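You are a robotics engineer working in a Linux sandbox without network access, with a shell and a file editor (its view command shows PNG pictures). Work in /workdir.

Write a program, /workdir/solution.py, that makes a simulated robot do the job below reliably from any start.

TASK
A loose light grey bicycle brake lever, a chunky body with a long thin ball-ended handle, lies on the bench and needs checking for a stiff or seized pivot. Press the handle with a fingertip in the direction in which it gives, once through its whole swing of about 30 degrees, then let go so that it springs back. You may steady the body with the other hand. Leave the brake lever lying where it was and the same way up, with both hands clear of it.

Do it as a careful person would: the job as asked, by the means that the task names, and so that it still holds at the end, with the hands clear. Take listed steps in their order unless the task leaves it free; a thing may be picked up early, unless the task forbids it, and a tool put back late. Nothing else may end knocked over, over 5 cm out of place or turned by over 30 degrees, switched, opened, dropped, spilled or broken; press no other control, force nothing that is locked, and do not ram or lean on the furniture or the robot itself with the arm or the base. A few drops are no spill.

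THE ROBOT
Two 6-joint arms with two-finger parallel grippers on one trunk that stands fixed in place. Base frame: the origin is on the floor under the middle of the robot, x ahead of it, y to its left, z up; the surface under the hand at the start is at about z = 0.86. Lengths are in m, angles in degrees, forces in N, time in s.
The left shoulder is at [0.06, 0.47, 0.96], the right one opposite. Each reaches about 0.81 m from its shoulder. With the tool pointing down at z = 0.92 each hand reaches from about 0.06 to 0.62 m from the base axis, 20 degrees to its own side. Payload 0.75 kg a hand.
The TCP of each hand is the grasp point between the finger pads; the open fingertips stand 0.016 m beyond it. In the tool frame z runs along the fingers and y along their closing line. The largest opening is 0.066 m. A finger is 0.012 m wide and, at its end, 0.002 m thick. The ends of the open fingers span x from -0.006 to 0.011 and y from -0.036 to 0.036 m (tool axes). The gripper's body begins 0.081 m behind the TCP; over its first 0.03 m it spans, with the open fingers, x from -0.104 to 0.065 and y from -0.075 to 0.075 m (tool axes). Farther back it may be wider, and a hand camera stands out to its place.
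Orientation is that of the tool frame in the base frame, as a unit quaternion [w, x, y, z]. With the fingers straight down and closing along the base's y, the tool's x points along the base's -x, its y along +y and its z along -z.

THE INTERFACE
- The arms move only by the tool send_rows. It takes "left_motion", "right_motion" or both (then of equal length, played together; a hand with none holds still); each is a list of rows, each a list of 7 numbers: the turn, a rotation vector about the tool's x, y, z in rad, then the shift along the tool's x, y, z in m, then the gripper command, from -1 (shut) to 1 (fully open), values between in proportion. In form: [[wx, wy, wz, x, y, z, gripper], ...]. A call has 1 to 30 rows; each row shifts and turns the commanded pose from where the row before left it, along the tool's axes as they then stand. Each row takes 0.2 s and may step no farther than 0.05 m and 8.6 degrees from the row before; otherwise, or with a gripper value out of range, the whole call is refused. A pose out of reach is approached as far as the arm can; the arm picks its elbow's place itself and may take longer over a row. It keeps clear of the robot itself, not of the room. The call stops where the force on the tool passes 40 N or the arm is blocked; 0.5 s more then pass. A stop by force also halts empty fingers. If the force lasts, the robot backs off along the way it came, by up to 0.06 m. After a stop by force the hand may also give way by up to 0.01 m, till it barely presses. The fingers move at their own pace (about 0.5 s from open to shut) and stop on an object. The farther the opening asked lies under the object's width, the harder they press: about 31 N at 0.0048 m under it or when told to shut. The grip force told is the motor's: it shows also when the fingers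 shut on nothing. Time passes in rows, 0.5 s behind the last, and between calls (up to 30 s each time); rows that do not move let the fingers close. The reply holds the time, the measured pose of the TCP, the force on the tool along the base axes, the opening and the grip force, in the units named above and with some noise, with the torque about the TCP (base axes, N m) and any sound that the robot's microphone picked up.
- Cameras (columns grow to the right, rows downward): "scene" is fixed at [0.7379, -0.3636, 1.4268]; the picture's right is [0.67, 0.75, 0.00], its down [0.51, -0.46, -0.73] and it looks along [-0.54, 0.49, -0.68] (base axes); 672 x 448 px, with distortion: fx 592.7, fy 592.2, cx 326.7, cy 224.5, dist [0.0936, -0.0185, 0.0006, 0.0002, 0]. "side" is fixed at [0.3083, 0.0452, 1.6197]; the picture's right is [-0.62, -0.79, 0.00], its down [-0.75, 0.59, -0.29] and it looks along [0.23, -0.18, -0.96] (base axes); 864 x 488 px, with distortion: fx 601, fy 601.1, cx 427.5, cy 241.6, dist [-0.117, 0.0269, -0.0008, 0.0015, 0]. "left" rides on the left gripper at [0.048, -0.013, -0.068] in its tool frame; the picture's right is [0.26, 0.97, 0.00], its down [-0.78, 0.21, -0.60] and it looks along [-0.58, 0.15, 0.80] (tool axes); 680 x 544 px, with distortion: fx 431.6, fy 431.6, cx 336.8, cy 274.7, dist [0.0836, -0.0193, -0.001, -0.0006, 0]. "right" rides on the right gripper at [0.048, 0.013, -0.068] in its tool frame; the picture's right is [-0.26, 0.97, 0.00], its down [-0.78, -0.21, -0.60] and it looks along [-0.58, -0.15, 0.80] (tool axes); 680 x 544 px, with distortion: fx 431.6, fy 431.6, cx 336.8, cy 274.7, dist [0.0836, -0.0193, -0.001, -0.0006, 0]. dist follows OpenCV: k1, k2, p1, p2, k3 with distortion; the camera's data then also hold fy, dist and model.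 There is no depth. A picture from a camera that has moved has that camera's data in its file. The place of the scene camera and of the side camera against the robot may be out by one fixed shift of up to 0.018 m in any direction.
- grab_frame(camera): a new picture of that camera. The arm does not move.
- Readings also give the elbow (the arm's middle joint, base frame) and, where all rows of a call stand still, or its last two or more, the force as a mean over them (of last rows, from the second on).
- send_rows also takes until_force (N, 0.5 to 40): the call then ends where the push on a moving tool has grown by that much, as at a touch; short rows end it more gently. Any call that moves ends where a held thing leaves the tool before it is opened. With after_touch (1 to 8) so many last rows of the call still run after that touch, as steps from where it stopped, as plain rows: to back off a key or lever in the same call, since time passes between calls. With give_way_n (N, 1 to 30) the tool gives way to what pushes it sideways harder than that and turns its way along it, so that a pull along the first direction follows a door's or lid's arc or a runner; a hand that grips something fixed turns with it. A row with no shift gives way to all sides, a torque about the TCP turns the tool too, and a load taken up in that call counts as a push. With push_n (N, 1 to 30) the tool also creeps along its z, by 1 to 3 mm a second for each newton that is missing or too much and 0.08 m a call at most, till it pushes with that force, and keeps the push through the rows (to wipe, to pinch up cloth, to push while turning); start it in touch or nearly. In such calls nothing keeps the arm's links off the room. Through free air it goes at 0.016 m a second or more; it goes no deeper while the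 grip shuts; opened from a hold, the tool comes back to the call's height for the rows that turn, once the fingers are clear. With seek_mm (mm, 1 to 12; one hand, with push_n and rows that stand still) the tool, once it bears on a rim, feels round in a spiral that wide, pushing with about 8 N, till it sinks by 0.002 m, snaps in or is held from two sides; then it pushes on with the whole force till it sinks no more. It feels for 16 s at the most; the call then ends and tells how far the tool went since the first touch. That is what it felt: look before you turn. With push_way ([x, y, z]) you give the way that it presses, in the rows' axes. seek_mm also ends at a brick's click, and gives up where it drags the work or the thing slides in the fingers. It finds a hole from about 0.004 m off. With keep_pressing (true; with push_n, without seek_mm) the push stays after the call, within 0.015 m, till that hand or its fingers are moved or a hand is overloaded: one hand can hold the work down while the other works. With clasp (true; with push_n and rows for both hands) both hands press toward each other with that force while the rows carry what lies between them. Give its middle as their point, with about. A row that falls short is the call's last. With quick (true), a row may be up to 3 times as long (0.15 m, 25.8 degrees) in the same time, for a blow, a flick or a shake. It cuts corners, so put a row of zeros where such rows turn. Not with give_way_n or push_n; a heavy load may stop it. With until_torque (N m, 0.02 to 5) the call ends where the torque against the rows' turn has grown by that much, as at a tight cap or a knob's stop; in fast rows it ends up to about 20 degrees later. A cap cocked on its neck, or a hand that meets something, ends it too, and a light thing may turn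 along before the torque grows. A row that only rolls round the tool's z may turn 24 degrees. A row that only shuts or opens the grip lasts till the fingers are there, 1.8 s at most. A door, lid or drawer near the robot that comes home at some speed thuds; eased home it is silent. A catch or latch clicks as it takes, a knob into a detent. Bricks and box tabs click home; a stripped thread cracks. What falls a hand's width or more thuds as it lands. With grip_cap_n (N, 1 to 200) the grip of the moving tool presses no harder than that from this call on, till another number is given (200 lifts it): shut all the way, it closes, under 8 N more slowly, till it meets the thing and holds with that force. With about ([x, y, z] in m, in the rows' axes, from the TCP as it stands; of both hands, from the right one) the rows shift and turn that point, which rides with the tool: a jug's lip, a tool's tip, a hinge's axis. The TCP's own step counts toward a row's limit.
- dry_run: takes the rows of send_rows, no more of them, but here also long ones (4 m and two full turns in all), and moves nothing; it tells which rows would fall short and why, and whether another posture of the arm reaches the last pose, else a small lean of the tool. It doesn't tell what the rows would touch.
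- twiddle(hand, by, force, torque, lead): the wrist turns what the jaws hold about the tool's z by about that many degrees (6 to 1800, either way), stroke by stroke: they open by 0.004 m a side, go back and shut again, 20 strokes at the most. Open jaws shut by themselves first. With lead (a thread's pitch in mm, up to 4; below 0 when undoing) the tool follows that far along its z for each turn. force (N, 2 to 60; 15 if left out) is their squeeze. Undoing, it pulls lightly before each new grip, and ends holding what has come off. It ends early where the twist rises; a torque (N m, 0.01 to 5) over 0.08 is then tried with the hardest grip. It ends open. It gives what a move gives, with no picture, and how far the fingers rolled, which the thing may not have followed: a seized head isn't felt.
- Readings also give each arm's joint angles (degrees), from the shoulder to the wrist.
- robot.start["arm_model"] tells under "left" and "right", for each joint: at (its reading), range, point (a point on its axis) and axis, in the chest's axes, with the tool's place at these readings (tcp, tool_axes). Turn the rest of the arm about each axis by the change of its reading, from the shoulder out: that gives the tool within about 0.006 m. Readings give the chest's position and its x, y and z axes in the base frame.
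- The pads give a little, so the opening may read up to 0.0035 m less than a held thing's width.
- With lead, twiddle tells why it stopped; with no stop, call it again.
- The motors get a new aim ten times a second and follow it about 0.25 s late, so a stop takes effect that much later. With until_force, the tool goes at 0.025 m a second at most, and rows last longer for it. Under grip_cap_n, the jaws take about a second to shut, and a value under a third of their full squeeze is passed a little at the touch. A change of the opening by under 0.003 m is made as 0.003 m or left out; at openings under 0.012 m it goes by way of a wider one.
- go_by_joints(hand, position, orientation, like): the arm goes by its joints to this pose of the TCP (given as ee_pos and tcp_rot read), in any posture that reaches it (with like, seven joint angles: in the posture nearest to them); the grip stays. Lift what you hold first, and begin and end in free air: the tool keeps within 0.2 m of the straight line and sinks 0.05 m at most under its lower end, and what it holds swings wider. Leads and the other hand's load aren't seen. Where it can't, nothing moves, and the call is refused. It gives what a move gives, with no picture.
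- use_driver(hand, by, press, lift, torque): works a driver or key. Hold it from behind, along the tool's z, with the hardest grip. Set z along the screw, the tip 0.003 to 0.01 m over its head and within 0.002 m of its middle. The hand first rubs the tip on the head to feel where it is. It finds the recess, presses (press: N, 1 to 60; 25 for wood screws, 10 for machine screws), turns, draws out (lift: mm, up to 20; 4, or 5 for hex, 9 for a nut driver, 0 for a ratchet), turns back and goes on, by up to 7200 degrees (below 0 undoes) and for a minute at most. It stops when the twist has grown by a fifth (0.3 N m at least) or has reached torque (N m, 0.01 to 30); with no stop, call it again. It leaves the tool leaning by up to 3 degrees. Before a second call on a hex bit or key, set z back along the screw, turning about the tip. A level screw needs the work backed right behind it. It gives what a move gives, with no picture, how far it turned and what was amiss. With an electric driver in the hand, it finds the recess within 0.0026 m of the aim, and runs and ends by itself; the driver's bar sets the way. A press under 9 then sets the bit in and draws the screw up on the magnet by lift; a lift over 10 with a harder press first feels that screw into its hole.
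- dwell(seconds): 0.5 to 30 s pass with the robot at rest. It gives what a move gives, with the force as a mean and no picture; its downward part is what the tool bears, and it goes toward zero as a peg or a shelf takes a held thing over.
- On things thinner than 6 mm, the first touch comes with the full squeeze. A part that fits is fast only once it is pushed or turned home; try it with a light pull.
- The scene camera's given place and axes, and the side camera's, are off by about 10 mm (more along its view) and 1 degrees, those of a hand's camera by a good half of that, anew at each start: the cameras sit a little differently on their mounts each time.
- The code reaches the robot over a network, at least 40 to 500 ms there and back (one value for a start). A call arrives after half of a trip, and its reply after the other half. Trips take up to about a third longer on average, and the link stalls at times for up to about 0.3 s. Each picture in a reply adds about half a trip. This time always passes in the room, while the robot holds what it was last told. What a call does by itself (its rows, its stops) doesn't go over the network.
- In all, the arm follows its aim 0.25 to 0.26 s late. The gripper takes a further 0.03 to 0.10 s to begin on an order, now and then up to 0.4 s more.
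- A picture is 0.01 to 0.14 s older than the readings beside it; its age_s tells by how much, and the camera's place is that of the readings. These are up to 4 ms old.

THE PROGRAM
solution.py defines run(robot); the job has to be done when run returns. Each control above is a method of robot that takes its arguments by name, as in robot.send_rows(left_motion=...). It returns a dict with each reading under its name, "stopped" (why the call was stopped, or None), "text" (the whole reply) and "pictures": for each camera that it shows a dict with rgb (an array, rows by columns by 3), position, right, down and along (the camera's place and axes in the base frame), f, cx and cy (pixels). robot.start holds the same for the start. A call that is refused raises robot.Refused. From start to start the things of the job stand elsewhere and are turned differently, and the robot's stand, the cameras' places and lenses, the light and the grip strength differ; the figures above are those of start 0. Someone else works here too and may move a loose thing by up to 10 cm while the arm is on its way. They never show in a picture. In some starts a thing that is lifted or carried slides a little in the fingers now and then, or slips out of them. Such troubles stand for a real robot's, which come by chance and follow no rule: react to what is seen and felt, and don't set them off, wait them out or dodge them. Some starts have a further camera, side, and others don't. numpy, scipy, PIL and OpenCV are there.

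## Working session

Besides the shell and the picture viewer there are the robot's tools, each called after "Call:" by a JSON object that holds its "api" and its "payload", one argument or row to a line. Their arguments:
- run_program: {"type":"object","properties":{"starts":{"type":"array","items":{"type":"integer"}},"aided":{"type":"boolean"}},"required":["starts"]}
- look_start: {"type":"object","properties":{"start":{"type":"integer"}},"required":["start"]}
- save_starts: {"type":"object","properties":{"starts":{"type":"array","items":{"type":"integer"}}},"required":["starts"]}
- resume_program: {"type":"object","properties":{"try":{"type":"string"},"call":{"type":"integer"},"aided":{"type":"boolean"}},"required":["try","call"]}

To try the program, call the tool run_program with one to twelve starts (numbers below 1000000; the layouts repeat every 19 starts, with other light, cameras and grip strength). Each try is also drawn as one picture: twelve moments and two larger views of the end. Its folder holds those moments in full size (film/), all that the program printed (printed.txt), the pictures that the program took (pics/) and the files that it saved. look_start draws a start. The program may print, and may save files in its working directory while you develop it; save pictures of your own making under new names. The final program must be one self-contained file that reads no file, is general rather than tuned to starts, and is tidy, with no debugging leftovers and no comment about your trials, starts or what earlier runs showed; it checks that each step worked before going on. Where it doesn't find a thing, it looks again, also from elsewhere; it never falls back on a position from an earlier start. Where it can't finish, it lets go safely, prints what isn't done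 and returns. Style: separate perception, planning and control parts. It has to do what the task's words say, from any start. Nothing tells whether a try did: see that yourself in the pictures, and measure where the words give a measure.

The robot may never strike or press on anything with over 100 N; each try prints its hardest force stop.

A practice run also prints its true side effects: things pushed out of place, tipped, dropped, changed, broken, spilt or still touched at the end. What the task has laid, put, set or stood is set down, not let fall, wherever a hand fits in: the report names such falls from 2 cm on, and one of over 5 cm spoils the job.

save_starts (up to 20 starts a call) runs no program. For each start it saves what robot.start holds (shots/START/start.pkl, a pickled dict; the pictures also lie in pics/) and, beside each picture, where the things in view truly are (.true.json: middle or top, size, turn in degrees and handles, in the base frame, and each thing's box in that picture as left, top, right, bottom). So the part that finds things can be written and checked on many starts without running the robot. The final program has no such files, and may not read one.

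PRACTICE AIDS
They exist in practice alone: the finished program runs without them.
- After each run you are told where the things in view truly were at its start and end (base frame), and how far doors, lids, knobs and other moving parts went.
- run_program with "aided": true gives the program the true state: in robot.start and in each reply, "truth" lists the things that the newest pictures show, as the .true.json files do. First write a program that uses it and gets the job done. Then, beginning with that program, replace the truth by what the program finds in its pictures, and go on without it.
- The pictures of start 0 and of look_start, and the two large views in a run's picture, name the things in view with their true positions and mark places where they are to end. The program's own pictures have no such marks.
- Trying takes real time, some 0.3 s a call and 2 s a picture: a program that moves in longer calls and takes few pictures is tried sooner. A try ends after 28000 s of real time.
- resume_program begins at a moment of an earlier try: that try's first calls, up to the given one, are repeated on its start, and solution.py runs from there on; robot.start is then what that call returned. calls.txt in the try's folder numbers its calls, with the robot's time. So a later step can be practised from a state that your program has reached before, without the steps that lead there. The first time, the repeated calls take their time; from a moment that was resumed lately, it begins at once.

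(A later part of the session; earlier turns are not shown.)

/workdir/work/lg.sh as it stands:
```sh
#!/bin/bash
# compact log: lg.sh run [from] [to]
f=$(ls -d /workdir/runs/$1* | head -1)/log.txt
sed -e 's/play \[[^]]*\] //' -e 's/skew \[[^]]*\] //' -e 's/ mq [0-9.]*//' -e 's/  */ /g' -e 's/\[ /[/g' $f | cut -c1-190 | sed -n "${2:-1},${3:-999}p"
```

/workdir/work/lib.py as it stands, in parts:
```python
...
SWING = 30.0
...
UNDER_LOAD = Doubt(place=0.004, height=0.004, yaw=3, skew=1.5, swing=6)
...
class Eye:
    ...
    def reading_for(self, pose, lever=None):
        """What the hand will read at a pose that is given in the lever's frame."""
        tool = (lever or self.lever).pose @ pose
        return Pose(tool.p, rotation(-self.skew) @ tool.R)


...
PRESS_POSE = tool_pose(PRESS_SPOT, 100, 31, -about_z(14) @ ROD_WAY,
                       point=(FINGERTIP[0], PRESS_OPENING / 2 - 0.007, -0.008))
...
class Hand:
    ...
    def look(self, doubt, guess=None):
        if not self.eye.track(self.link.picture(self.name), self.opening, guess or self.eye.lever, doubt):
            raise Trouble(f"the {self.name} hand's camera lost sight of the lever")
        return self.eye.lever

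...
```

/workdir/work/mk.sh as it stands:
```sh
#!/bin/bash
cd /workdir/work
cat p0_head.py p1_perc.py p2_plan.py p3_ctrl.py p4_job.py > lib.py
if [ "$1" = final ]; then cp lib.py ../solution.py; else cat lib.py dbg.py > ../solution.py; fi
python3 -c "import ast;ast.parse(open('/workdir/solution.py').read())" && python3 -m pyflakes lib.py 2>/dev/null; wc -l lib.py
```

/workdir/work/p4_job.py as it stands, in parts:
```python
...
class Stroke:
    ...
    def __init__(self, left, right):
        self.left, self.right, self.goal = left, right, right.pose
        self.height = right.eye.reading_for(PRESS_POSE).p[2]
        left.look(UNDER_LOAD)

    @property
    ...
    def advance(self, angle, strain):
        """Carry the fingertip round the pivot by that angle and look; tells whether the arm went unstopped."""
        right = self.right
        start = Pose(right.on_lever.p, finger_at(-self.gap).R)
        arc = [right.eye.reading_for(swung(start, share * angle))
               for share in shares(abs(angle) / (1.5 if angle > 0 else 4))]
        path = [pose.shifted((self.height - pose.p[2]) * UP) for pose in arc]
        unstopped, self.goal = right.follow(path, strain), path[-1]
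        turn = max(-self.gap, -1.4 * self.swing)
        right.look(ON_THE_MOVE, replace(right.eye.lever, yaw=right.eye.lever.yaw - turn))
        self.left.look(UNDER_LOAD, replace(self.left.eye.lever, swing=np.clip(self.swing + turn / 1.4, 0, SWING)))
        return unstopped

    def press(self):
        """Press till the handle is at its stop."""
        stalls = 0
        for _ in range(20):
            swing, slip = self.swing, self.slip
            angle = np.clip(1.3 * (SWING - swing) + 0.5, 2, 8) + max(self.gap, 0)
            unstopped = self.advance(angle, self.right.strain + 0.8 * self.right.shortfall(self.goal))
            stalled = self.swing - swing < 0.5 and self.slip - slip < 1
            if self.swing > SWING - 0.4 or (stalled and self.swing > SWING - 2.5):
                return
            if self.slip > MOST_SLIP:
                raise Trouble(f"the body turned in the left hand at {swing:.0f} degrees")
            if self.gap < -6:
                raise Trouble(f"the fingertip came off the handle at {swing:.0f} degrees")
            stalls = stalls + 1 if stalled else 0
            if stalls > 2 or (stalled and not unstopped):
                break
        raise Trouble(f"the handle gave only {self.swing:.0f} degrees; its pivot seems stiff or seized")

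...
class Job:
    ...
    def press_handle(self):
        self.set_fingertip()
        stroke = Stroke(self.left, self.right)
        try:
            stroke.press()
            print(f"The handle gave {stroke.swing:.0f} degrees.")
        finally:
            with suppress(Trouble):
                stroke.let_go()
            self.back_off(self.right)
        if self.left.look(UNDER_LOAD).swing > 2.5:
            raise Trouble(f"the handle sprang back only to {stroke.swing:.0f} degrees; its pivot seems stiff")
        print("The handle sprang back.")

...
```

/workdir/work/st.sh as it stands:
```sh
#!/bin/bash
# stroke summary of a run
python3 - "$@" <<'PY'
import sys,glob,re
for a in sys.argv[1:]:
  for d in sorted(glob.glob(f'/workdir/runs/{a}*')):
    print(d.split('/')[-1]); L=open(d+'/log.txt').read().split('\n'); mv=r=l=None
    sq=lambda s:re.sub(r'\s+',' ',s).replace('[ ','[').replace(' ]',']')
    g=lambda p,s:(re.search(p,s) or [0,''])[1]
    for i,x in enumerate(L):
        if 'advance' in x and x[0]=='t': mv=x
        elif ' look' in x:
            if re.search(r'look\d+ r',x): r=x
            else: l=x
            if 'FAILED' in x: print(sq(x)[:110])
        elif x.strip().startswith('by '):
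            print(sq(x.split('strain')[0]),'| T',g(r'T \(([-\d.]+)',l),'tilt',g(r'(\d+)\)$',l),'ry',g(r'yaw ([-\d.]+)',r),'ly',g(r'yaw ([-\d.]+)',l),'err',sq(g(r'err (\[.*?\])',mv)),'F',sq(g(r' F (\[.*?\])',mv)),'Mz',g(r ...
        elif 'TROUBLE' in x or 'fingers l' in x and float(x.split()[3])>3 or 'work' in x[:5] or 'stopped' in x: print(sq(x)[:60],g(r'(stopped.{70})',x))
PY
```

```bash
cd /workdir/work && ./lg.sh 018_start2 | grep -v advance | grep -v ' by ' | cut -c1-175 | awk 'NR<=48 || NR>=84'
```

```text
t3 r travel<steady_body err [-1.4 -0.2 4.4] 1.2 wd 0.370 F [12. 7. 5.] w 65.9 
overview (array([491.1, 13.9, 860. ]), np.float64(1.0)) (-0.0, [0.48, 0.05, 0.882], -90.0, 0)
t12 l travel<find<steady_body err [-0.2 -1. 0.1] 0.4 wd 0.539 F [-11. 16. -1.] w 65.9 
 look0 l x4 [486.8 35.2 851.5] yaw 3.2 sw -0.0 q 0.94 0.98 n312 tip [1.7 -22.5 133.9] c -112.1 T (-0.0, [0.48, 0.05, 0.882], -90.0, 0)
work [-40. 0. 0.] -30.0
t17 l move<take<hold<steady_body err [-0.8 -1. 0.1] 0.3 wd 0.552 F [-13. 24. -4.] w 65.9 
 look1 l x1 [488.3 38. 859.2] yaw 3.6 sw -0.0 q 0.88 0.75 n233 tip [-34.6 17.4 65.9] c -78.6 T (-0.0, [0.48, 0.05, 0.882], -90.0, 0)
t19 l move<steer<close_in<take<hold<stea err [-0. 0.8 -0.7] 0.3 wd 0.550 F [1. -4. 6.] w 65.9 
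 look2 l x1 [487.8 37.7 859.5] yaw 3.4 sw -0.0 q 0.92 0.96 n268 tip [-27.1 15. 31.1] c -77.9 T (-0.0, [0.48, 0.05, 0.882], -90.0, 0)
t20 l move<steer<close_in<take<hold<stea err [1.1 -0.8 -0.3] 0.3 wd 0.549 F [3. -8. 6.] w 65.9 
 look3 l x1 [488.4 36.9 860.1] yaw 3.4 sw -0.0 q 0.85 0.99 n308 tip [-12. 17.5 9. ] c -77.8 T (-0.0, [0.48, 0.05, 0.882], -90.0, 0)
 fingers l 55.9 26.9 
 look4 l x1 [488.6 37.5 860.3] yaw 3.2 sw -0.0 q 0.82 1.00 n287 tip [-12. 17.3 8.4] c -77.6 T (-0.0, [0.48, 0.05, 0.882], -90.0, 0)
t27 l slide<steady_body err [-0.1 1.5 -0.1] 0.3 wd 0.474 F [12. -17. -3.] w 55.9 
 look5 l x1 [446.7 35.9 858.2] yaw -26.9 sw -0.0 q 0.71 0.98 n261 tip [-12.3 17.2 8.2] c -77.7 T (-0.0, [0.447, 0.048, 0.882], -120.0, 1)
 fingers l 65.9 0.1 
t32 l back_out<back_off<hold<steady_body err [-0.2 -1.1 1.9] 0.3 wd 0.479 F [-1. 2. -9.] w 65.9 
t35 l move<take<hold<steady_body err [0.8 -0.7 3.2] 0.5 wd 0.554 F [-14. 16. -4.] w 65.9 
 look6 l x1 [441.9 34.5 856.8] yaw -27.9 sw -0.0 q 0.84 0.93 n387 tip [-5.3 39.7 85.5] c -34.2 T (-0.0, [0.447, 0.048, 0.882], -120.0, 0)
t37 l move<steer<close_in<take<hold<stea err [1. -0.6 2.9] 0.7 wd 0.557 F [-17. 18. -2.] w 65.9 
 look7 l x1 [441.6 33.5 857.1] yaw -27.7 sw 0.0 q 0.82 0.66 n346 tip [5.7 32.5 42.9] c -35.2 T (-0.0, [0.447, 0.048, 0.882], -120.0, 0)
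t39 l move<steer<close_in<take<hold<stea err [2.6 -1.7 0.3] 0.3 wd 0.559 F [-20. 20. -4.] w 65.9 
 look8 l x1 [441.7 33.7 857.4] yaw -28.1 sw 0.0 q 0.85 0.91 n451 tip [12.1 28.1 13.4] c -34.7 T (-0.0, [0.447, 0.048, 0.882], -120.0, 0)
t40 l move<steer<close_in<take<hold<stea err [-1.4 0.9 -2.6] 0.6 wd 0.558 F [22. -22. -0.] w 65.9 
 look9 l x1 [441.8 34. 857.1] yaw -28.1 sw 0.0 q 0.79 1.00 n450 tip [7.4 28.6 10.7] c -34.9 T (-0.0, [0.447, 0.048, 0.882], -120.0, 0)
 fingers l 57.0 26.9 
 look10 l x1 [440.3 34.9 858.2] yaw -27.0 sw 0.0 q 0.82 0.98 n421 tip [9. 28.2 10.6] c -36.2 T (-0.0, [0.445, 0.049, 0.883], -120.0, 0)
 fingers l 57.0 8.6 
 look11 l x1 [440.8 34.6 857.9] yaw -26.9 sw 0.0 q 0.85 0.99 n432 tip [8.9 28.1 10.7] c -36.2 T (-0.0, [0.446, 0.048, 0.882], -119.0, 1)
t49 r travel<set_fingertip<press_handle err [0.8 0.8 0. ] 0.2 wd 0.546 F [-17. -12. -2.] w 45.9 
 look12 r x9 [447.7 35.5 869.9] yaw -33.8 sw 0.0 q 0.00 0.86 n156 tip [111.4 -55.7 73.3] c 90.4 T (-0.0, [0.445, 0.049, 0.883], -119.0, 1)
t52 r move<steer<close_in<set_fingertip< err [0.5 -0.2 -2.7] 0.4 wd 0.521 F [19. 13. -0.] w 45.9 
 look13 r x1 [453.4 32.8 865.5] yaw -34.4 sw 0.0 q 0.00 0.86 n214 tip [103.9 -66.3 47. ] c 82.5 T (-0.0, [0.445, 0.049, 0.883], -118.0, 2)
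t54 r move<steer<close_in<set_fingertip< err [0.2 0.8 2.4] 0.1 wd 0.519 F [17. 13. -0.] w 45.9 
 look14 r x1 [453.5 32.3 865.7] yaw -34.0 sw 0.0 q 0.00 0.86 n205 tip [107.5 -65.8 47.6] c 81.5 T (-0.0, [0.445, 0.049, 0.883], -118.0, 3)
t55 r move<steer<close_in<set_fingertip< err [3.7 2.3 -0.8] 0.4 wd 0.526 F [-15. -12. 0.] w 45.9 
 look15 r x1 [451.6 32.4 864.1] yaw -33.6 sw 0.0 q 0.00 0.77 n264 tip [108.4 -48.1 21.7] c 82.5 T (-0.0, [0.445, 0.049, 0.883], -118.0, 3)
 look16 l x1 [440.5 34.9 858.7] yaw -25.8 sw 1.6 q 0.85 0.98 n422 tip [9.3 27.5 10.5] c -37.0 T (-0.0, [0.445, 0.049, 0.883], -118.0, 3)
 look17 r x1 [449.9 29.2 864.1] yaw -39.7 sw 0.0 q 0.00 0.83 n207 tip [99.5 -63.5 22.8] c 72.6 T (0.9, [0.441, 0.046, 0.885], -121.0, 5)
 look18 l x1 [435. 31.3 859.8] yaw -29.0 sw 2.1 q 0.79 0.98 n399 tip [8.9 26.8 10.6] c -35.4 T (0.8, [0.441, 0.046, 0.885], -121.0, 5)
 look19 r x1 [449.1 26.5 861.4] yaw -45.4 sw 0.0 q 0.00 0.88 n229 tip [97.4 -64.9 26.1] c 73.1 T (4.7, [0.44, 0.045, 0.885], -122.0, 8)
 look20 l x1 [433.2 30.5 860.9] yaw -30.7 sw 5.6 q 0.79 0.97 n400 tip [8.9 26.6 10.7] c -33.7 T (4.5, [0.44, 0.045, 0.886], -122.0, 8)
 look21 r x1 [446.1 23.8 858. ] yaw -49.7 sw 0.0 q 0.00 0.89 n219 tip [95.2 -66.3 28.5] c 70.9 T (6.9, [0.437, 0.043, 0.886], -123.0, 10)
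 look22 l x1 [429.5 28.5 862.2] yaw -32.2 sw 7.9 q 0.76 0.98 n385 tip [9.2 26.3 10.4] c -32.2 T (6.7, [0.437, 0.042, 0.886], -123.0, 10)
 look23 r x1 [439.9 21.4 855.6] yaw -53.6 sw 0.0 q 0.00 0.91 n225 tip [94.4 -66.7 29.9] c 69.2 T (9.6, [0.432, 0.041, 0.887], -125.0, 10)
 look24 l x1 [425.2 27. 863. ] yaw -34.2 sw 11.6 q 0.60 0.94 n327 tip [9.1 26.3 10.1] c -31.1 T (9.6, [0.432, 0.041, 0.887], -125.0, 10)
 look25 r x1 [438.1 18.5 856.1] yaw -59.0 sw 0.0 q 0.00 0.88 n221 tip [94. -66.7 30.1] c 69.9 T (14.0, [0.431, 0.039, 0.887], -126.0, 9)
 look26 l x1 [423. 26.2 862.8] yaw -35.0 sw 14.7 q 0.76 0.85 n372 tip [10. 27.3 10.4] c -31.3 T (14.0, [0.431, 0.039, 0.887], -126.0, 8)
t114 l move<steer<close_in<take<hold<put_ err [-0.4 1.9 3.8] 0.4 wd 0.506 F [3. -6. 6.] w 65.9 
 look57 l x1 [444.2 34.2 858.6] yaw -26.7 sw 0.6 q 0.86 1.00 n258 tip [-24.7 6.8 40. ] c -76.3 T (-0.0, [0.446, 0.047, 0.882], -121.0, 0)
t116 l move<steer<close_in<take<hold<put_ err [0.9 -0.7 7.4] 1.0 wd 0.483 F [11. -19. -2.] w 65.9 
 look58 l x1 [444.1 34.8 857.9] yaw -27.2 sw 0.6 q 0.91 0.93 n277 tip [-26.1 13.2 41.4] c -77.3 T (-0.0, [0.446, 0.047, 0.882], -121.0, 0)
t117 l move<steer<close_in<take<hold<put_ err [0.1 0.4 0.6] 0.4 wd 0.478 F [9. -17. -2.] w 65.9 
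 look59 l x1 [444.4 35.8 858.1] yaw -27.2 sw 0.6 q 0.91 1.00 n269 tip [-27.2 13.6 33.5] c -77.6 T (-0.0, [0.446, 0.047, 0.882], -121.0, 0)
t118 l move<steer<close_in<take<hold<put_ err [-1.7 3.1 -4.3] 0.8 wd 0.479 F [-12. 14. 3.] w 65.9 
 look60 l x1 [445. 35.5 857.4] yaw -27.7 sw 0.6 q 0.84 0.99 n273 tip [-16.3 19.4 5.7] c -77.6 T (-0.0, [0.446, 0.047, 0.882], -121.0, 0)
t120 l move<steer<close_in<take<hold<put_ err [1.9 -1.7 0.9] 0.3 wd 0.478 F [11. -18. -3.] w 65.9 
 look61 l x1 [444.7 34.8 857.9] yaw -27.5 sw 0.6 q 0.73 0.98 n296 tip [-9.9 17. 10.3] c -78.2 T (-0.0, [0.446, 0.047, 0.882], -121.0, 0)
t121 l move<steer<close_in<take<hold<put_ err [0.5 -1.3 -0.6] 0.7 wd 0.481 F [-12. 17. 0.] w 65.9 
 look62 l x1 [444.6 35.3 857.9] yaw -27.6 sw 0.6 q 0.79 0.94 n292 tip [-11.3 15.7 8.9] c -78.1 T (-0.0, [0.446, 0.047, 0.882], -121.0, 0)
 fingers l 56.2 26.9 
 look63 l x1 [445.1 32.9 858.4] yaw -26.9 sw 0.6 q 0.78 0.98 n282 tip [-11.9 17.4 8.8] c -78.5 T (-0.0, [0.446, 0.045, 0.882], -120.0, 0)
t127 l slide<put_back err [-2.2 -3.4 2.9] 0.7 wd 0.552 F [-11. 16. 2.] w 56.2 
 look64 l x1 [485.7 33.6 860.8] yaw 2.7 sw -0.0 q 0.77 0.97 n280 tip [-11.7 17.5 8.9] c -78.4 T (-0.0, [0.477, 0.046, 0.883], -91.0, 1)
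t129 l slide<put_back err [-1.4 -2.2 2.2] 0.7 wd 0.551 F [2. -7. 10.] w 56.2 
 look65 l x1 [486.8 34.2 860.7] yaw 3.0 sw -0.0 q 0.78 0.98 n283 tip [-11.7 17.5 8.9] c -78.4 T (-0.0, [0.478, 0.047, 0.882], -90.0, 1)
 fingers l 65.9 0.1 
t133 l back_out<back_off<put_back err [-3.6 -0.8 -0.2] 0.4 wd 0.554 F [-0. 3. -10.] w 65.9 
 look66 l x1 [485.9 34.9 859. ] yaw 3.2 sw -0.0 q 0.88 0.99 n300 tip [-31.5 20.5 69. ] c -78.6 T (-0.0, [0.478, 0.047, 0.882], -91.0, 0)
t137 l travel<withdraw err [-5.6 1.5 2.1] 1.1 wd 0.365 F [8. -12. 4.] w 65.9 
```

```bash
cd /workdir/work && python3 - <<'EOF'
s=open('p4_job.py').read()
s=s.replace("""        self.height = right.eye.reading_for(PRESS_POSE).p[2]
        left.look(UNDER_LOAD)
""","""        self.height = right.eye.reading_for(PRESS_POSE).p[2]
        self.at_rest = self.farthest = left.look(UNDER_LOAD).swing
""")
s=s.replace("""        self.left.look(UNDER_LOAD, replace(self.left.eye.lever, swing=np.clip(self.swing + turn / 1.4, 0, SWING)))
""","""        self.left.look(UNDER_LOAD, replace(self.left.eye.lever, swing=np.clip(self.swing + turn / 1.4, 0, SWING)))
        self.farthest = max(self.farthest, self.swing)
""")
s=s.replace("(stalled and self.swing > SWING - 2.5)","(stalled and self.farthest > SWING - 2.5)")
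s=s.replace('gave only {self.swing:.0f}','gave only {self.farthest:.0f}').replace('gave {stroke.swing:.0f}','gave {stroke.farthest:.0f}')
s=s.replace("if self.left.look(UNDER_LOAD).swing > 2.5:","if self.left.look(UNDER_LOAD).swing > stroke.at_rest + 2.5:")
open('p4_job.py','w').write(s)
EOF
./mk.sh
```

```text
1084 lib.py
```

Call:
{"api": "run_program", "payload": {
  "starts": [3,5,7,8,11,14,15,20],
  "aided": true
}}

```text
start 3: the program ran to its end; ended at 151 s after 124 calls; force stops 0; side effects: none; picture: runs/019_start3/film.png
truly, at the start (base frame, m): brake lever arm middle [0.549, -0.009, 0.903], turned to -0.0 degrees (shut 0.0, open 30.0); brake lever middle [0.48, 0.05, 0.882], turned -90.0 degrees; sanding block middle [0.64, -0.23, 0.875], turned -170.0 degrees; right bench drawer middle [0.524, -0.25, 0.723], slid to 0.0 (shut 0.0, open 0.34); spanner middle [0.63, 0.22, 0.864], turned -96.0 degrees; scooter wheel middle [0.71, 0.0, 0.885], turned 180.0 degrees; short mudguard middle [0.44, -0.55, 0.886], turned -92.0 degrees
truly, at the end (base frame, m): brake lever arm middle [0.548, -0.01, 0.903], turned to -0.0 degrees (shut 0.0, open 30.0); brake lever middle [0.479, 0.049, 0.882], turned -90.0 degrees; short mudguard middle [0.44, -0.55, 0.886], turned -92.0 degrees; sanding block middle [0.64, -0.23, 0.875], turned -170.0 degrees; spanner middle [0.63, 0.22, 0.864], turned -96.0 degrees; right bench drawer middle [0.524, -0.25, 0.723], slid to 0.0 (shut 0.0, open 0.34); cross screwdriver middle [0.61, 0.46, 0.875], turned -85.0 degrees; hex key middle [0.71, 0.26, 0.862], turned -110.0 degrees; nut middle [0.69, 0.32, 0.864], turned -140.0 degrees; nut middle [0.69, 0.355, 0.864], turned -160.0 degrees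; nut middle [0.69, 0.39, 0.864], turned 180.0 degrees
truly, parts that move: brake lever arm turns from 0 (shut) to 30 (open) degrees: -0 at the start, -0 to 30 on the way, -0 at the end; right bench drawer slides from 0 (shut) to 340 (open) mm: 0 at the start, 0 to 0 on the way, 0 at the end; gauge needle turns from 0 (shut) to 240 (open) degrees: -0 at the start, -0 to -0 on the way, -0 at the end
The handle gave 30 degrees.
The handle sprang back.

start 5: the program ran to its end; ended at 96 s after 74 calls; force stops 0; side effects: none; picture: runs/019_start5/film.png
truly, at the start (base frame, m): brake lever arm middle [0.599, 0.092, 0.903], turned to -0.0 degrees (shut 0.0, open 30.0); brake lever middle [0.53, 0.15, 0.882], turned -90.0 degrees; sanding block middle [0.69, -0.13, 0.875], turned -170.0 degrees; right bench drawer middle [0.574, -0.15, 0.723], slid to 0.0 (shut 0.0, open 0.34); spanner middle [0.68, 0.32, 0.864], turned -96.0 degrees; short mudguard middle [0.49, -0.45, 0.886], turned -92.0 degrees
truly, at the end (base frame, m): brake lever arm middle [0.597, 0.089, 0.903], turned to -0.0 degrees (shut 0.0, open 30.0); brake lever middle [0.528, 0.147, 0.882], turned -90.0 degrees; short mudguard middle [0.49, -0.45, 0.886], turned -92.0 degrees; spanner middle [0.68, 0.32, 0.864], turned -96.0 degrees; sanding block middle [0.69, -0.13, 0.875], turned -170.0 degrees; right bench drawer middle [0.574, -0.15, 0.723], slid to 0.0 (shut 0.0, open 0.34)
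truly, parts that move: brake lever arm turns from 0 (shut) to 30 (open) degrees: -0 at the start, -0 to 30 on the way, -0 at the end; right bench drawer slides from 0 (shut) to 340 (open) mm: 0 at the start, 0 to 0 on the way, 0 at the end; gauge needle turns from 0 (shut) to 240 (open) degrees: -0 at the start, -0 to -0 on the way, -0 at the end
The handle gave 29 degrees.
The handle sprang back.

start 7: the program ran to its end; ended at 98 s after 87 calls; force stops 0; side effects: none; picture: runs/019_start7/film.png
truly, at the start (base frame, m): brake lever arm middle [0.449, 0.042, 0.903], turned to -0.0 degrees (shut 0.0, open 30.0); brake lever middle [0.38, 0.1, 0.882], turned -90.0 degrees; sanding block middle [0.54, -0.18, 0.875], turned -170.0 degrees; right bench drawer middle [0.424, -0.2, 0.723], slid to 0.0 (shut 0.0, open 0.34); spanner middle [0.53, 0.27, 0.864], turned -96.0 degrees; scooter wheel middle [0.61, 0.05, 0.885], turned 180.0 degrees; sponge middle [0.68, -0.19, 0.876]; hub nut middle [0.67, 0.195, 0.944], turned 180.0 degrees; hex key middle [0.61, 0.31, 0.862], turned -110.0 degrees; wheel hub middle [0.67, 0.195, 0.909], turned 180.0 degrees; nut middle [0.59, 0.37, 0.864], turned -140.0 degrees; nut middle [0.59, 0.405, 0.864], turned -160.0 degrees
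truly, at the end (base frame, m): brake lever arm middle [0.445, 0.033, 0.903], turned to -0.0 degrees (shut 0.0, open 30.0); brake lever middle [0.381, 0.097, 0.882], turned -94.0 degrees; short mudguard middle [0.34, -0.5, 0.886], turned -92.0 degrees; spanner middle [0.53, 0.27, 0.864], turned -96.0 degrees; sanding block middle [0.54, -0.18, 0.875], turned -170.0 degrees; hex key middle [0.61, 0.31, 0.862], turned -110.0 degrees; right bench drawer middle [0.424, -0.2, 0.723], slid to 0.0 (shut 0.0, open 0.34); nut middle [0.59, 0.37, 0.864], turned -140.0 degrees; nut middle [0.59, 0.405, 0.864], turned -160.0 degrees; hub nut middle [0.67, 0.195, 0.944], turned 180.0 degrees; tyre lever middle [0.346, -0.121, 0.707], turned -174.0 degrees; nut middle [0.59, 0.44, 0.864], turned 180.0 degrees; scooter wheel middle [0.61, 0.05, 0.885], turned 180.0 degrees; wheel hub middle [0.67, 0.195, 0.909], turned 180.0 degrees; sponge middle [0.68, -0.19, 0.876]; grease tin middle [0.67, 0.41, 0.874], turned 180.0 degrees
truly, parts that move: brake lever arm turns from 0 (shut) to 30 (open) degrees: -0 at the start, -0 to 30 on the way, -0 at the end; right bench drawer slides from 0 (shut) to 340 (open) mm: 0 at the start, 0 to 0 on the way, 0 at the end; gauge needle turns from 0 (shut) to 240 (open) degrees: -0 at the start, -0 to -0 on the way, -0 at the end; bleed button slides from 0 (shut) to 4 (open) mm: -0 at the start, -0 to -0 on the way, -0 at the end
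The handle gave 29 degrees.
The handle sprang back.

start 8: the program ran to its end; ended at 142 s after 117 calls; force stops 0; side effects: none; picture: runs/019_start8/film.png
truly, at the start (base frame, m): brake lever arm middle [0.599, 0.041, 0.903], turned to -0.0 degrees (shut 0.0, open 30.0); brake lever middle [0.53, 0.1, 0.882], turned -90.0 degrees; spanner middle [0.68, 0.27, 0.864], turned -96.0 degrees; sanding block middle [0.69, -0.18, 0.875], turned -170.0 degrees; right bench drawer middle [0.574, -0.2, 0.723], slid to 0.0 (shut 0.0, open 0.34); hex key middle [0.76, 0.31, 0.862], turned -110.0 degrees
truly, at the end (base frame, m): brake lever arm middle [0.602, 0.039, 0.903], turned to -0.0 degrees (shut 0.0, open 30.0); brake lever middle [0.532, 0.097, 0.882], turned -90.0 degrees; short mudguard middle [0.49, -0.5, 0.886], turned -92.0 degrees; sanding block middle [0.69, -0.18, 0.875], turned -170.0 degrees; right bench drawer middle [0.574, -0.2, 0.723], slid to 0.0 (shut 0.0, open 0.34); spanner middle [0.68, 0.27, 0.864], turned -96.0 degrees
truly, parts that move: brake lever arm turns from 0 (shut) to 30 (open) degrees: -0 at the start, -0 to 30 on the way, -0 at the end; right bench drawer slides from 0 (shut) to 340 (open) mm: 0 at the start, 0 to 0 on the way, 0 at the end
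The handle gave 29 degrees.
trouble: the left hand's camera lost sight of the lever
trouble: the left hand's camera lost sight of the lever
Not done: checking the handle: the left hand's camera lost sight of the lever
trouble: the left hand's camera lost sight of the lever

start 11: the program ran to its end; ended at 137 s after 87 calls; force stops 0; side effects: none; picture: runs/019_start11/film.png
truly, at the start (base frame, m): brake lever arm middle [0.549, -0.059, 0.903], turned to -0.0 degrees (shut 0.0, open 30.0); brake lever middle [0.48, 0.0, 0.882], turned -90.0 degrees; spanner middle [0.63, 0.17, 0.864], turned -96.0 degrees; sanding block middle [0.64, -0.28, 0.875], turned -170.0 degrees; hex key middle [0.71, 0.21, 0.862], turned -110.0 degrees; scooter wheel middle [0.71, -0.05, 0.885], turned 180.0 degrees; nut middle [0.69, 0.27, 0.864], turned -140.0 degrees; nut middle [0.69, 0.305, 0.864], turned -160.0 degrees; short mudguard middle [0.44, -0.6, 0.886], turned -92.0 degrees; wheel hub middle [0.77, 0.095, 0.909], turned 180.0 degrees; cross screwdriver middle [0.61, 0.41, 0.875], turned -85.0 degrees
truly, at the end (base frame, m): brake lever arm middle [0.547, -0.06, 0.903], turned to -0.0 degrees (shut 0.0, open 30.0); brake lever middle [0.478, -0.002, 0.882], turned -90.0 degrees; sanding block middle [0.64, -0.28, 0.875], turned -170.0 degrees; spanner middle [0.63, 0.17, 0.864], turned -96.0 degrees; short mudguard middle [0.44, -0.6, 0.886], turned -92.0 degrees
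truly, parts that move: brake lever arm turns from 0 (shut) to 30 (open) degrees: -0 at the start, -0 to 24.4 on the way, -0 at the end; gauge needle turns from 0 (shut) to 240 (open) degrees: -0 at the start, -0 to -0 on the way, -0 at the end
trouble: the right hand's camera lost sight of the lever
Not done: checking the handle: the right hand's camera lost sight of the lever

start 14: the program ran to its end; ended at 97 s after 74 calls; force stops 0; side effects: none; picture: runs/019_start14/film.png
truly, at the start (base frame, m): brake lever arm middle [0.499, -0.008, 0.903], turned to -0.0 degrees (shut 0.0, open 30.0); brake lever middle [0.43, 0.05, 0.882], turned -90.0 degrees; spanner middle [0.58, 0.22, 0.864], turned -96.0 degrees; sanding block middle [0.59, -0.23, 0.875], turned -170.0 degrees; scooter wheel middle [0.66, 0.0, 0.885], turned 180.0 degrees; hex key middle [0.66, 0.26, 0.862], turned -110.0 degrees; hub nut middle [0.72, 0.145, 0.944], turned 180.0 degrees; right bench drawer middle [0.474, -0.25, 0.723], slid to 0.0 (shut 0.0, open 0.34); nut middle [0.64, 0.32, 0.864], turned -140.0 degrees; wheel hub middle [0.72, 0.145, 0.909], turned 180.0 degrees; nut middle [0.64, 0.355, 0.864], turned -160.0 degrees; short mudguard middle [0.39, -0.55, 0.886], turned -92.0 degrees; nut middle [0.64, 0.39, 0.864], turned 180.0 degrees
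truly, at the end (base frame, m): brake lever arm middle [0.499, -0.011, 0.903], turned to -0.0 degrees (shut 0.0, open 30.0); brake lever middle [0.43, 0.048, 0.882], turned -91.0 degrees; sanding block middle [0.59, -0.23, 0.875], turned -170.0 degrees; spanner middle [0.58, 0.22, 0.864], turned -96.0 degrees; short mudguard middle [0.39, -0.55, 0.886], turned -92.0 degrees; right bench drawer middle [0.474, -0.25, 0.723], slid to 0.0 (shut 0.0, open 0.34); tyre lever middle [0.396, -0.171, 0.707], turned -174.0 degrees; hex key middle [0.66, 0.26, 0.862], turned -110.0 degrees; nut middle [0.64, 0.32, 0.864], turned -140.0 degrees; cross screwdriver middle [0.56, 0.46, 0.875], turned -85.0 degrees; nut middle [0.64, 0.355, 0.864], turned -160.0 degrees; nut middle [0.64, 0.39, 0.864], turned 180.0 degrees; sponge middle [0.73, -0.24, 0.876]; hub nut middle [0.72, 0.145, 0.944], turned 180.0 degrees; wheel hub middle [0.72, 0.145, 0.909], turned 180.0 degrees; scooter wheel middle [0.66, 0.0, 0.885], turned 180.0 degrees
truly, parts that move: brake lever arm turns from 0 (shut) to 30 (open) degrees: -0 at the start, -0 to 30 on the way, -0 at the end; right bench drawer slides from 0 (shut) to 340 (open) mm: 0 at the start, 0 to 0 on the way, 0 at the end
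The handle gave 29 degrees.
The handle sprang back.

start 15: the program ran to its end; ended at 106 s after 81 calls; force stops 0; side effects: none; picture: runs/019_start15/film.png
truly, at the start (base frame, m): brake lever arm middle [0.549, 0.091, 0.903], turned to -0.0 degrees (shut 0.0, open 30.0); brake lever middle [0.48, 0.15, 0.882], turned -90.0 degrees; sanding block middle [0.64, -0.13, 0.875], turned -170.0 degrees; right bench drawer middle [0.524, -0.15, 0.723], slid to 0.0 (shut 0.0, open 0.34); short mudguard middle [0.44, -0.45, 0.886], turned -92.0 degrees; spanner middle [0.63, 0.32, 0.864], turned -96.0 degrees; scooter wheel middle [0.71, 0.1, 0.885], turned 180.0 degrees
truly, at the end (base frame, m): brake lever arm middle [0.549, 0.09, 0.903], turned to -0.0 degrees (shut 0.0, open 30.0); brake lever middle [0.481, 0.15, 0.882], turned -91.0 degrees; short mudguard middle [0.44, -0.45, 0.886], turned -92.0 degrees; spanner middle [0.63, 0.32, 0.864], turned -96.0 degrees; sanding block middle [0.64, -0.13, 0.875], turned -170.0 degrees; right bench drawer middle [0.524, -0.15, 0.723], slid to 0.0 (shut 0.0, open 0.34); hex key middle [0.71, 0.36, 0.862], turned -110.0 degrees; scooter wheel middle [0.71, 0.1, 0.885], turned 180.0 degrees
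truly, parts that move: brake lever arm turns from 0 (shut) to 30 (open) degrees: -0 at the start, -0 to 30 on the way, -0 at the end; right bench drawer slides from 0 (shut) to 340 (open) mm: 0 at the start, 0 to 0 on the way, 0 at the end
The handle gave 30 degrees.
The handle sprang back.

start 20: the program ran to its end; ended at 131 s after 101 calls; force stops 0; side effects: none; picture: runs/019_start20/film.png
truly, at the start (base frame, m): brake lever arm middle [0.449, -0.008, 0.903], turned to -0.0 degrees (shut 0.0, open 30.0); brake lever middle [0.38, 0.05, 0.882], turned -90.0 degrees; spanner middle [0.53, 0.22, 0.864], turned -96.0 degrees; sanding block middle [0.54, -0.23, 0.875], turned -170.0 degrees; scooter wheel middle [0.61, 0.0, 0.885], turned -180.0 degrees; hex key middle [0.61, 0.26, 0.862], turned -110.0 degrees; right bench drawer middle [0.424, -0.25, 0.723], slid to 0.0 (shut 0.0, open 0.34); hub nut middle [0.67, 0.145, 0.944], turned 180.0 degrees; wheel hub middle [0.67, 0.145, 0.909], turned 180.0 degrees; nut middle [0.59, 0.32, 0.864], turned -140.0 degrees; nut middle [0.59, 0.355, 0.864], turned -160.0 degrees; sponge middle [0.68, -0.24, 0.876]; nut middle [0.59, 0.39, 0.864], turned -180.0 degrees; cross screwdriver middle [0.51, 0.46, 0.875], turned -85.0 degrees; grease tin middle [0.67, 0.36, 0.874], turned -180.0 degrees; short mudguard middle [0.34, -0.55, 0.886], turned -92.0 degrees
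truly, at the end (base frame, m): brake lever arm middle [0.448, -0.011, 0.903], turned to -0.0 degrees (shut 0.0, open 30.0); brake lever middle [0.38, 0.048, 0.882], turned -91.0 degrees; sanding block middle [0.54, -0.23, 0.875], turned -170.0 degrees; spanner middle [0.53, 0.22, 0.864], turned -96.0 degrees; short mudguard middle [0.34, -0.55, 0.886], turned -92.0 degrees; hex key middle [0.61, 0.26, 0.862], turned -110.0 degrees; nut middle [0.59, 0.32, 0.864], turned -140.0 degrees; right bench drawer middle [0.424, -0.25, 0.723], slid to 0.0 (shut 0.0, open 0.34); cross screwdriver middle [0.51, 0.46, 0.875], turned -85.0 degrees; nut middle [0.59, 0.355, 0.864], turned -160.0 degrees; nut middle [0.59, 0.39, 0.864], turned -180.0 degrees; tyre lever middle [0.346, -0.17, 0.707], turned -174.0 degrees; hub nut middle [0.67, 0.145, 0.944], turned 180.0 degrees; sponge middle [0.68, -0.24, 0.876]; wheel hub middle [0.67, 0.145, 0.909], turned 180.0 degrees; tyre lever middle [0.346, -0.07, 0.707], turned 180.0 degrees
truly, parts that move: brake lever arm turns from 0 (shut) to 30 (open) degrees: -0 at the start, -0 to 30 on the way, -0 at the end; right bench drawer slides from 0 (shut) to 340 (open) mm: 0 at the start, 0 to 0 on the way, 0 at the end; gauge needle turns from 0 (shut) to 240 (open) degrees: -0 at the start, -0 to -0 on the way, -0 at the end
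The handle gave 29 degrees.
The handle sprang back.
```

```bash
cd /workdir/work; ./st.sh 019_start11 019_start8 | cut -c1-170; grep -n FAILED /workdir/runs/019*/log.txt | cut -c1-150
```

```text
019_start11
work [-60. 30. 0.] -18.0 
 fingers l 37.7 28.0  
 fingers l 56.3 28.0  
 fingers l 56.5 11.4  
 by 13.0 gap -1.0 swing 2.9 slip -1.6 spot [4.5 15.7 -3.7]  | T 1.5 tilt 2 ry -27.0 ly -19.1 err [2.1 1.8 2.9] F [22. 14. -3.] Mz -0.39 w 0.0565  
 by 8.0 gap -2.6 swing 6.7 slip -1.6 spot [0.6 16.4 0.1]  | T 5.0 tilt 2 ry -31.4 ly -19.8 err [1.3 -0.1 3.7] F [21. 13. -3.] Mz -0.55 w 0.0565  
 by 8.0 gap -2.7 swing 11.0 slip -0.8 spot [0.4 16.5 -0.2]  | T 9.4 tilt 3 ry -37.2 ly -21.2 err [1.7 -1.6 1.7] F [18. 11. -5.] Mz -0.7 w 0.0568  
 by 8.0 gap -2.8 swing 14.9 slip -0.3 spot [0.3 16.6 0.]  | T 12.7 tilt 4 ry -42.4 ly -22.8 err [1.8 -2.1 0.6] F [22. 12. -5.] Mz -0.83 w 0.0574  
 by 8.0 gap -2.8 swing 18.2 slip 0.8 spot [0.3 16.9 -0.4]  | T 17.2 tilt 4 ry -48.5 ly -24.6 err [1.6 -3.5 -0.7] F [23. 13. -5.] Mz -1.02 w 0.0577  
 by 8.0 gap -3.6 swing 19.4 slip 2.6 spot [-2.1 16.4 2.1]  | T 19.0 tilt 3 ry -52.1 ly -27.1 err [3.2 -1.1 2.9] F [22. 13. -5.] Mz -1.2 w 0.0589  
 by 8.0 gap -3.6 swing 23.7 slip 2.8 spot [-2.7 16.4 2.4]  | T 24.4 tilt 3 ry -58.0 ly -27.3 err [5.8 -2.1 2.6] F [23. 10. -4.] Mz -1.31 w 0.0589  
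 look32 r FAILED x1 [419.8 -12.4 855.7] yaw -74.6 sw 0.0 skew [-0.8 1.5] q 0.00 0.00 n0 mq 0.93 tip [94.1 -60.
 look33 r FAILED x9 [419.8 -12.4 855.7] yaw -74.6 sw 0.0 skew [-0.8 1.5] q 0.00 0.00 n0 mq 0.93 tip [94.1 -60.
TROUBLE the right hand's camera lost sight of the lever 
 fingers l 37.4 28.3  
019_start8
work [-70. -30. 0.] -36.0 
 fingers l 54.7 21.5  
 fingers l 56.2 21.5  
 fingers l 56.4 9.0  
 by 14.8 gap -2.3 swing 2.5 slip -3.3 spot [0.9 17.4 -3.1]  | T -0.0 tilt 1 ry -38.7 ly -33.9 err [3.1 1. 3.7] F [18. 12. -2.] Mz -0.3 w 0.0562  
 by 8.0 gap -2.6 swing 5.3 slip -1.4 spot [1.1 17.5 -1.6]  | T 2.9 tilt 2 ry -44.9 ly -36.5 err [3.3 -1.1 3.] F [18. 14. -3.] Mz -0.48 w 0.0566  
 by 8.0 gap -2.9 swing 9.3 slip -0.7 spot [0.7 18. -1.6]  | T 7.5 tilt 2 ry -50.4 ly -37.8 err [1.9 -1.4 2.2] F [20. 13. -2.] Mz -0.58 w 0.0569  
 by 8.0 gap -3.5 swing 12.3 slip 0.5 spot [-0.3 18.5 -0.7]  | T 11.0 tilt 2 ry -56.0 ly -39.6 err [3. -2.1 2.] F [18. 11. -4.] Mz -0.74 w 0.0576  
 by 8.0 gap -3.4 swing 16.0 slip 1.3 spot [0.2 18.5 -0.9]  | T 15.6 tilt 3 ry -62.8 ly -41.2 err [1.3 -2.8 0.6] F [19. 13. -3.] Mz -0.94 w 0.0581  
 by 8.0 gap -3.4 swing 19.3 slip 1.8 spot [1.2 19. -1.1]  | T 19.5 tilt 2 ry -68.4 ly -42.4 err [1.2 -4.4 -0.5] F [19. 12. -5.] Mz -1.06 w 0.0586  
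 by 8.0 gap -3.4 swing 23.0 slip 2.7 spot [1.3 19. -0.8]  | T 23.6 tilt 2 ry -73.5 ly -43.6 err [4. -3.6 -0.5] F [3. -14. 2.] Mz -1.14 w 0.059  
 by 8.0 gap -3.3 swing 26.7 slip 3.2 spot [1.5 18.9 -1.]  | T 28.0 tilt 2 ry -78.7 ly -44.9 err [3.1 -3.7 -1.5] F [6. -14. 0.] Mz -1.4 w 0.0593  
 by 4.8 gap -3.5 swing 27.9 slip 4.0 spot [1.5 19.4 -1.2]  | T 28.9 tilt 2 ry -80.7 ly -46.3 err [2.4 -2.5 -1.3] F [11. -5. 2.] Mz -1.43 w 0.06 thud 
 by 3.2 gap -3.3 swing 29.4 slip 4.3 spot [1.7 19.4 -1.4]  | T 30.0 tilt 2 ry -82.3 ly -46.7 err [2.4 -2.3 -1.2] F [8. -15. -2.] Mz -1.53 w 0.0602  
 by 2.0 gap -3.2 swing 29.4 slip 4.4 spot [1.7 19.2 -1.7]  | T 30.0 tilt 1 ry -82.7 ly -47.3 err [1.6 -2.4 -0.9] F [9. -14. -2.] Mz -1.57 w 0.0605  
 by -12.0 gap -3.0 swing 17.5 slip 4.5 spot [1.1 18.6 -1.6]  | T 18.0 tilt 1 ry -70.7 ly -46.9 err [1.8 2. 1.2] F [19. 14. -5.] Mz -1.37 w 0.0602  
 by -12.0 gap -3.0 swing 8.5 slip 4.2 spot [0.3 17.6 -0.2]  | T 8.3 tilt 1 ry -59.2 ly -44.9 err [0.1 1.4 3.9] F [-5. -6. 2.] Mz -0.9 w 0.0602  
 by -12.0 gap -2.7 swing 1.9 slip 3.8 spot [1.3 17.3 0.4]  | T 0.7 tilt 2 ry -49.6 ly -42.6 err [-1.7 0.9 3.8] F [-8. -7. 1.] Mz -0.56 w 0.0598  
 by -7.9 gap -2.3 swing 9.3 slip 1.9 spot [2.6 16.4 2.1]  | T -0.0 tilt 4 ry -45.2 ly -39.7 err [-2.3 0.7 3.1] F [-8. -6. 2.] Mz -0.34 w 0.0583  
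 look47 l FAILED x1 [450.1 48.5 855.8] yaw -24.7 sw 3.4 skew [-6.8 -7.7] q 0.44 0.38 n147 mq 0.98 tip [28.1 36
 look48 l FAILED x9 [450.1 48.5 855.8] yaw -24.7 sw 3.4 skew [-6.8 -7.7] q 0.44 0.38 n147 mq 0.98 tip [28.1 36
TROUBLE the left hand's camera lost sight of the lever 
 look49 l FAILED x1 [450.4 48.5 856.] yaw -24.4 sw 3.0 skew [-6.9 -7.8] q 0.47 0.38 n156 mq 0.98 tip [28.2 35.
 look50 l FAILED x9 [452.6 47.8 856.5] yaw -26.9 sw 7.8 skew [-9.5 -9.4] q 0.49 0.39 n178 mq 0.98 tip [25.1 36
TROUBLE the left hand's camera lost sight of the lever 
 look51 l FAILED x1 [446.2 45.1 857.7] yaw -40.2 sw 9.3 skew [-2.9 -3.7] q 0.03 0.00 n7 mq 0.98 tip [-26.4 16.
 look52 l FAILED x9 [463.3 59.7 857.6] yaw -27.2 sw 9.3 skew [-1.9 -2.6] q 0.94 0.12 n212 mq 0.98 tip [-30.7 1
TROUBLE the left hand's camera lost sight of the lever 
 fingers l 55.2 21.5  
/workdir/runs/019_start11/log.txt:70:     look32 r FAILED x1 [419.8 -12.4 855.7] yaw -74.6 sw 0.0 skew [-0.8  1.5] q 0.00 0.00 n0 mq 0.93 tip [ 94.1 -
/workdir/runs/019_start11/log.txt:71:     look33 r FAILED x9 [419.8 -12.4 855.7] yaw -74.6 sw 0.0 skew [-0.8  1.5] q 0.00 0.00 n0 mq 0.93 tip [ 94.1 -
/workdir/runs/019_start20/log.txt:79:     look38 l FAILED x1 [359.9  21.2 866.9] yaw -17.7 sw 4.3 skew [-6.6 -4.3] q 0.42 0.89 n239 mq 0.88 tip [15.3 
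/workdir/runs/019_start20/log.txt:83:     look40 r FAILED x1 [353.2  31.8 837.1] yaw -20.0 sw 0.0 skew [-3.3 -0.7] q 0.00 0.00 n0 mq 0.90 tip [ 99.3 -
/workdir/runs/019_start3/log.txt:100:     look47 r FAILED x1 [438.4  27.7 851.4] yaw -28.0 sw 0.0 skew [-4.4 -2.8] q 0.00 0.20 n61 mq 1.00 tip [ 97.  
/workdir/runs/019_start5/log.txt:71:     look34 l FAILED x1 [461.4  62.7 863.4] yaw -36.3 sw 6.2 skew [-1.8 -0. ] q 0.37 0.59 n182 mq 1.00 tip [12.7 3
/workdir/runs/019_start8/log.txt:99:     look47 l FAILED x1 [450.1  48.5 855.8] yaw -24.7 sw 3.4 skew [-6.8 -7.7] q 0.44 0.38 n147 mq 0.98 tip [28.1 3
/workdir/runs/019_start8/log.txt:100:     look48 l FAILED x9 [450.1  48.5 855.8] yaw -24.7 sw 3.4 skew [-6.8 -7.7] q 0.44 0.38 n147 mq 0.98 tip [28.1 
/workdir/runs/019_start8/log.txt:103:     look49 l FAILED x1 [450.4  48.5 856. ] yaw -24.4 sw 3.0 skew [-6.9 -7.8] q 0.47 0.38 n156 mq 0.98 tip [28.2 
/workdir/runs/019_start8/log.txt:104:     look50 l FAILED x9 [452.6  47.8 856.5] yaw -26.9 sw 7.8 skew [-9.5 -9.4] q 0.49 0.39 n178 mq 0.98 tip [25.1 
/workdir/runs/019_start8/log.txt:110:     look51 l FAILED x1 [446.2  45.1 857.7] yaw -40.2 sw 9.3 skew [-2.9 -3.7] q 0.03 0.00 n7 mq 0.98 tip [-26.4  
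/workdir/runs/019_start8/log.txt:111:     look52 l FAILED x9 [463.3  59.7 857.6] yaw -27.2 sw 9.3 skew [-1.9 -2.6] q 0.94 0.12 n212 mq 0.98 tip [-30.7
```

```bash
cd /workdir/work && cat sheet.py
```

```text
import sys,glob,cv2,numpy as np
d=glob.glob(f'/workdir/runs/{sys.argv[1]}*')[0]; fs=sorted(glob.glob(d+'/ov*.jpg'))
if len(sys.argv)>2: fs=[fs[int(k)] for k in sys.argv[2:]]
n=4 if len(fs)>6 else 3; w=1600//n
ims=[cv2.resize(cv2.imread(f),(w,int(w*.8)),interpolation=cv2.INTER_AREA) for f in fs]
while len(ims)%n: ims.append(ims[0]*0)
cv2.imwrite('/workdir/work/z.png',np.vstack([np.hstack(ims[r:r+n]) for r in range(0,len(ims),n)]))
```

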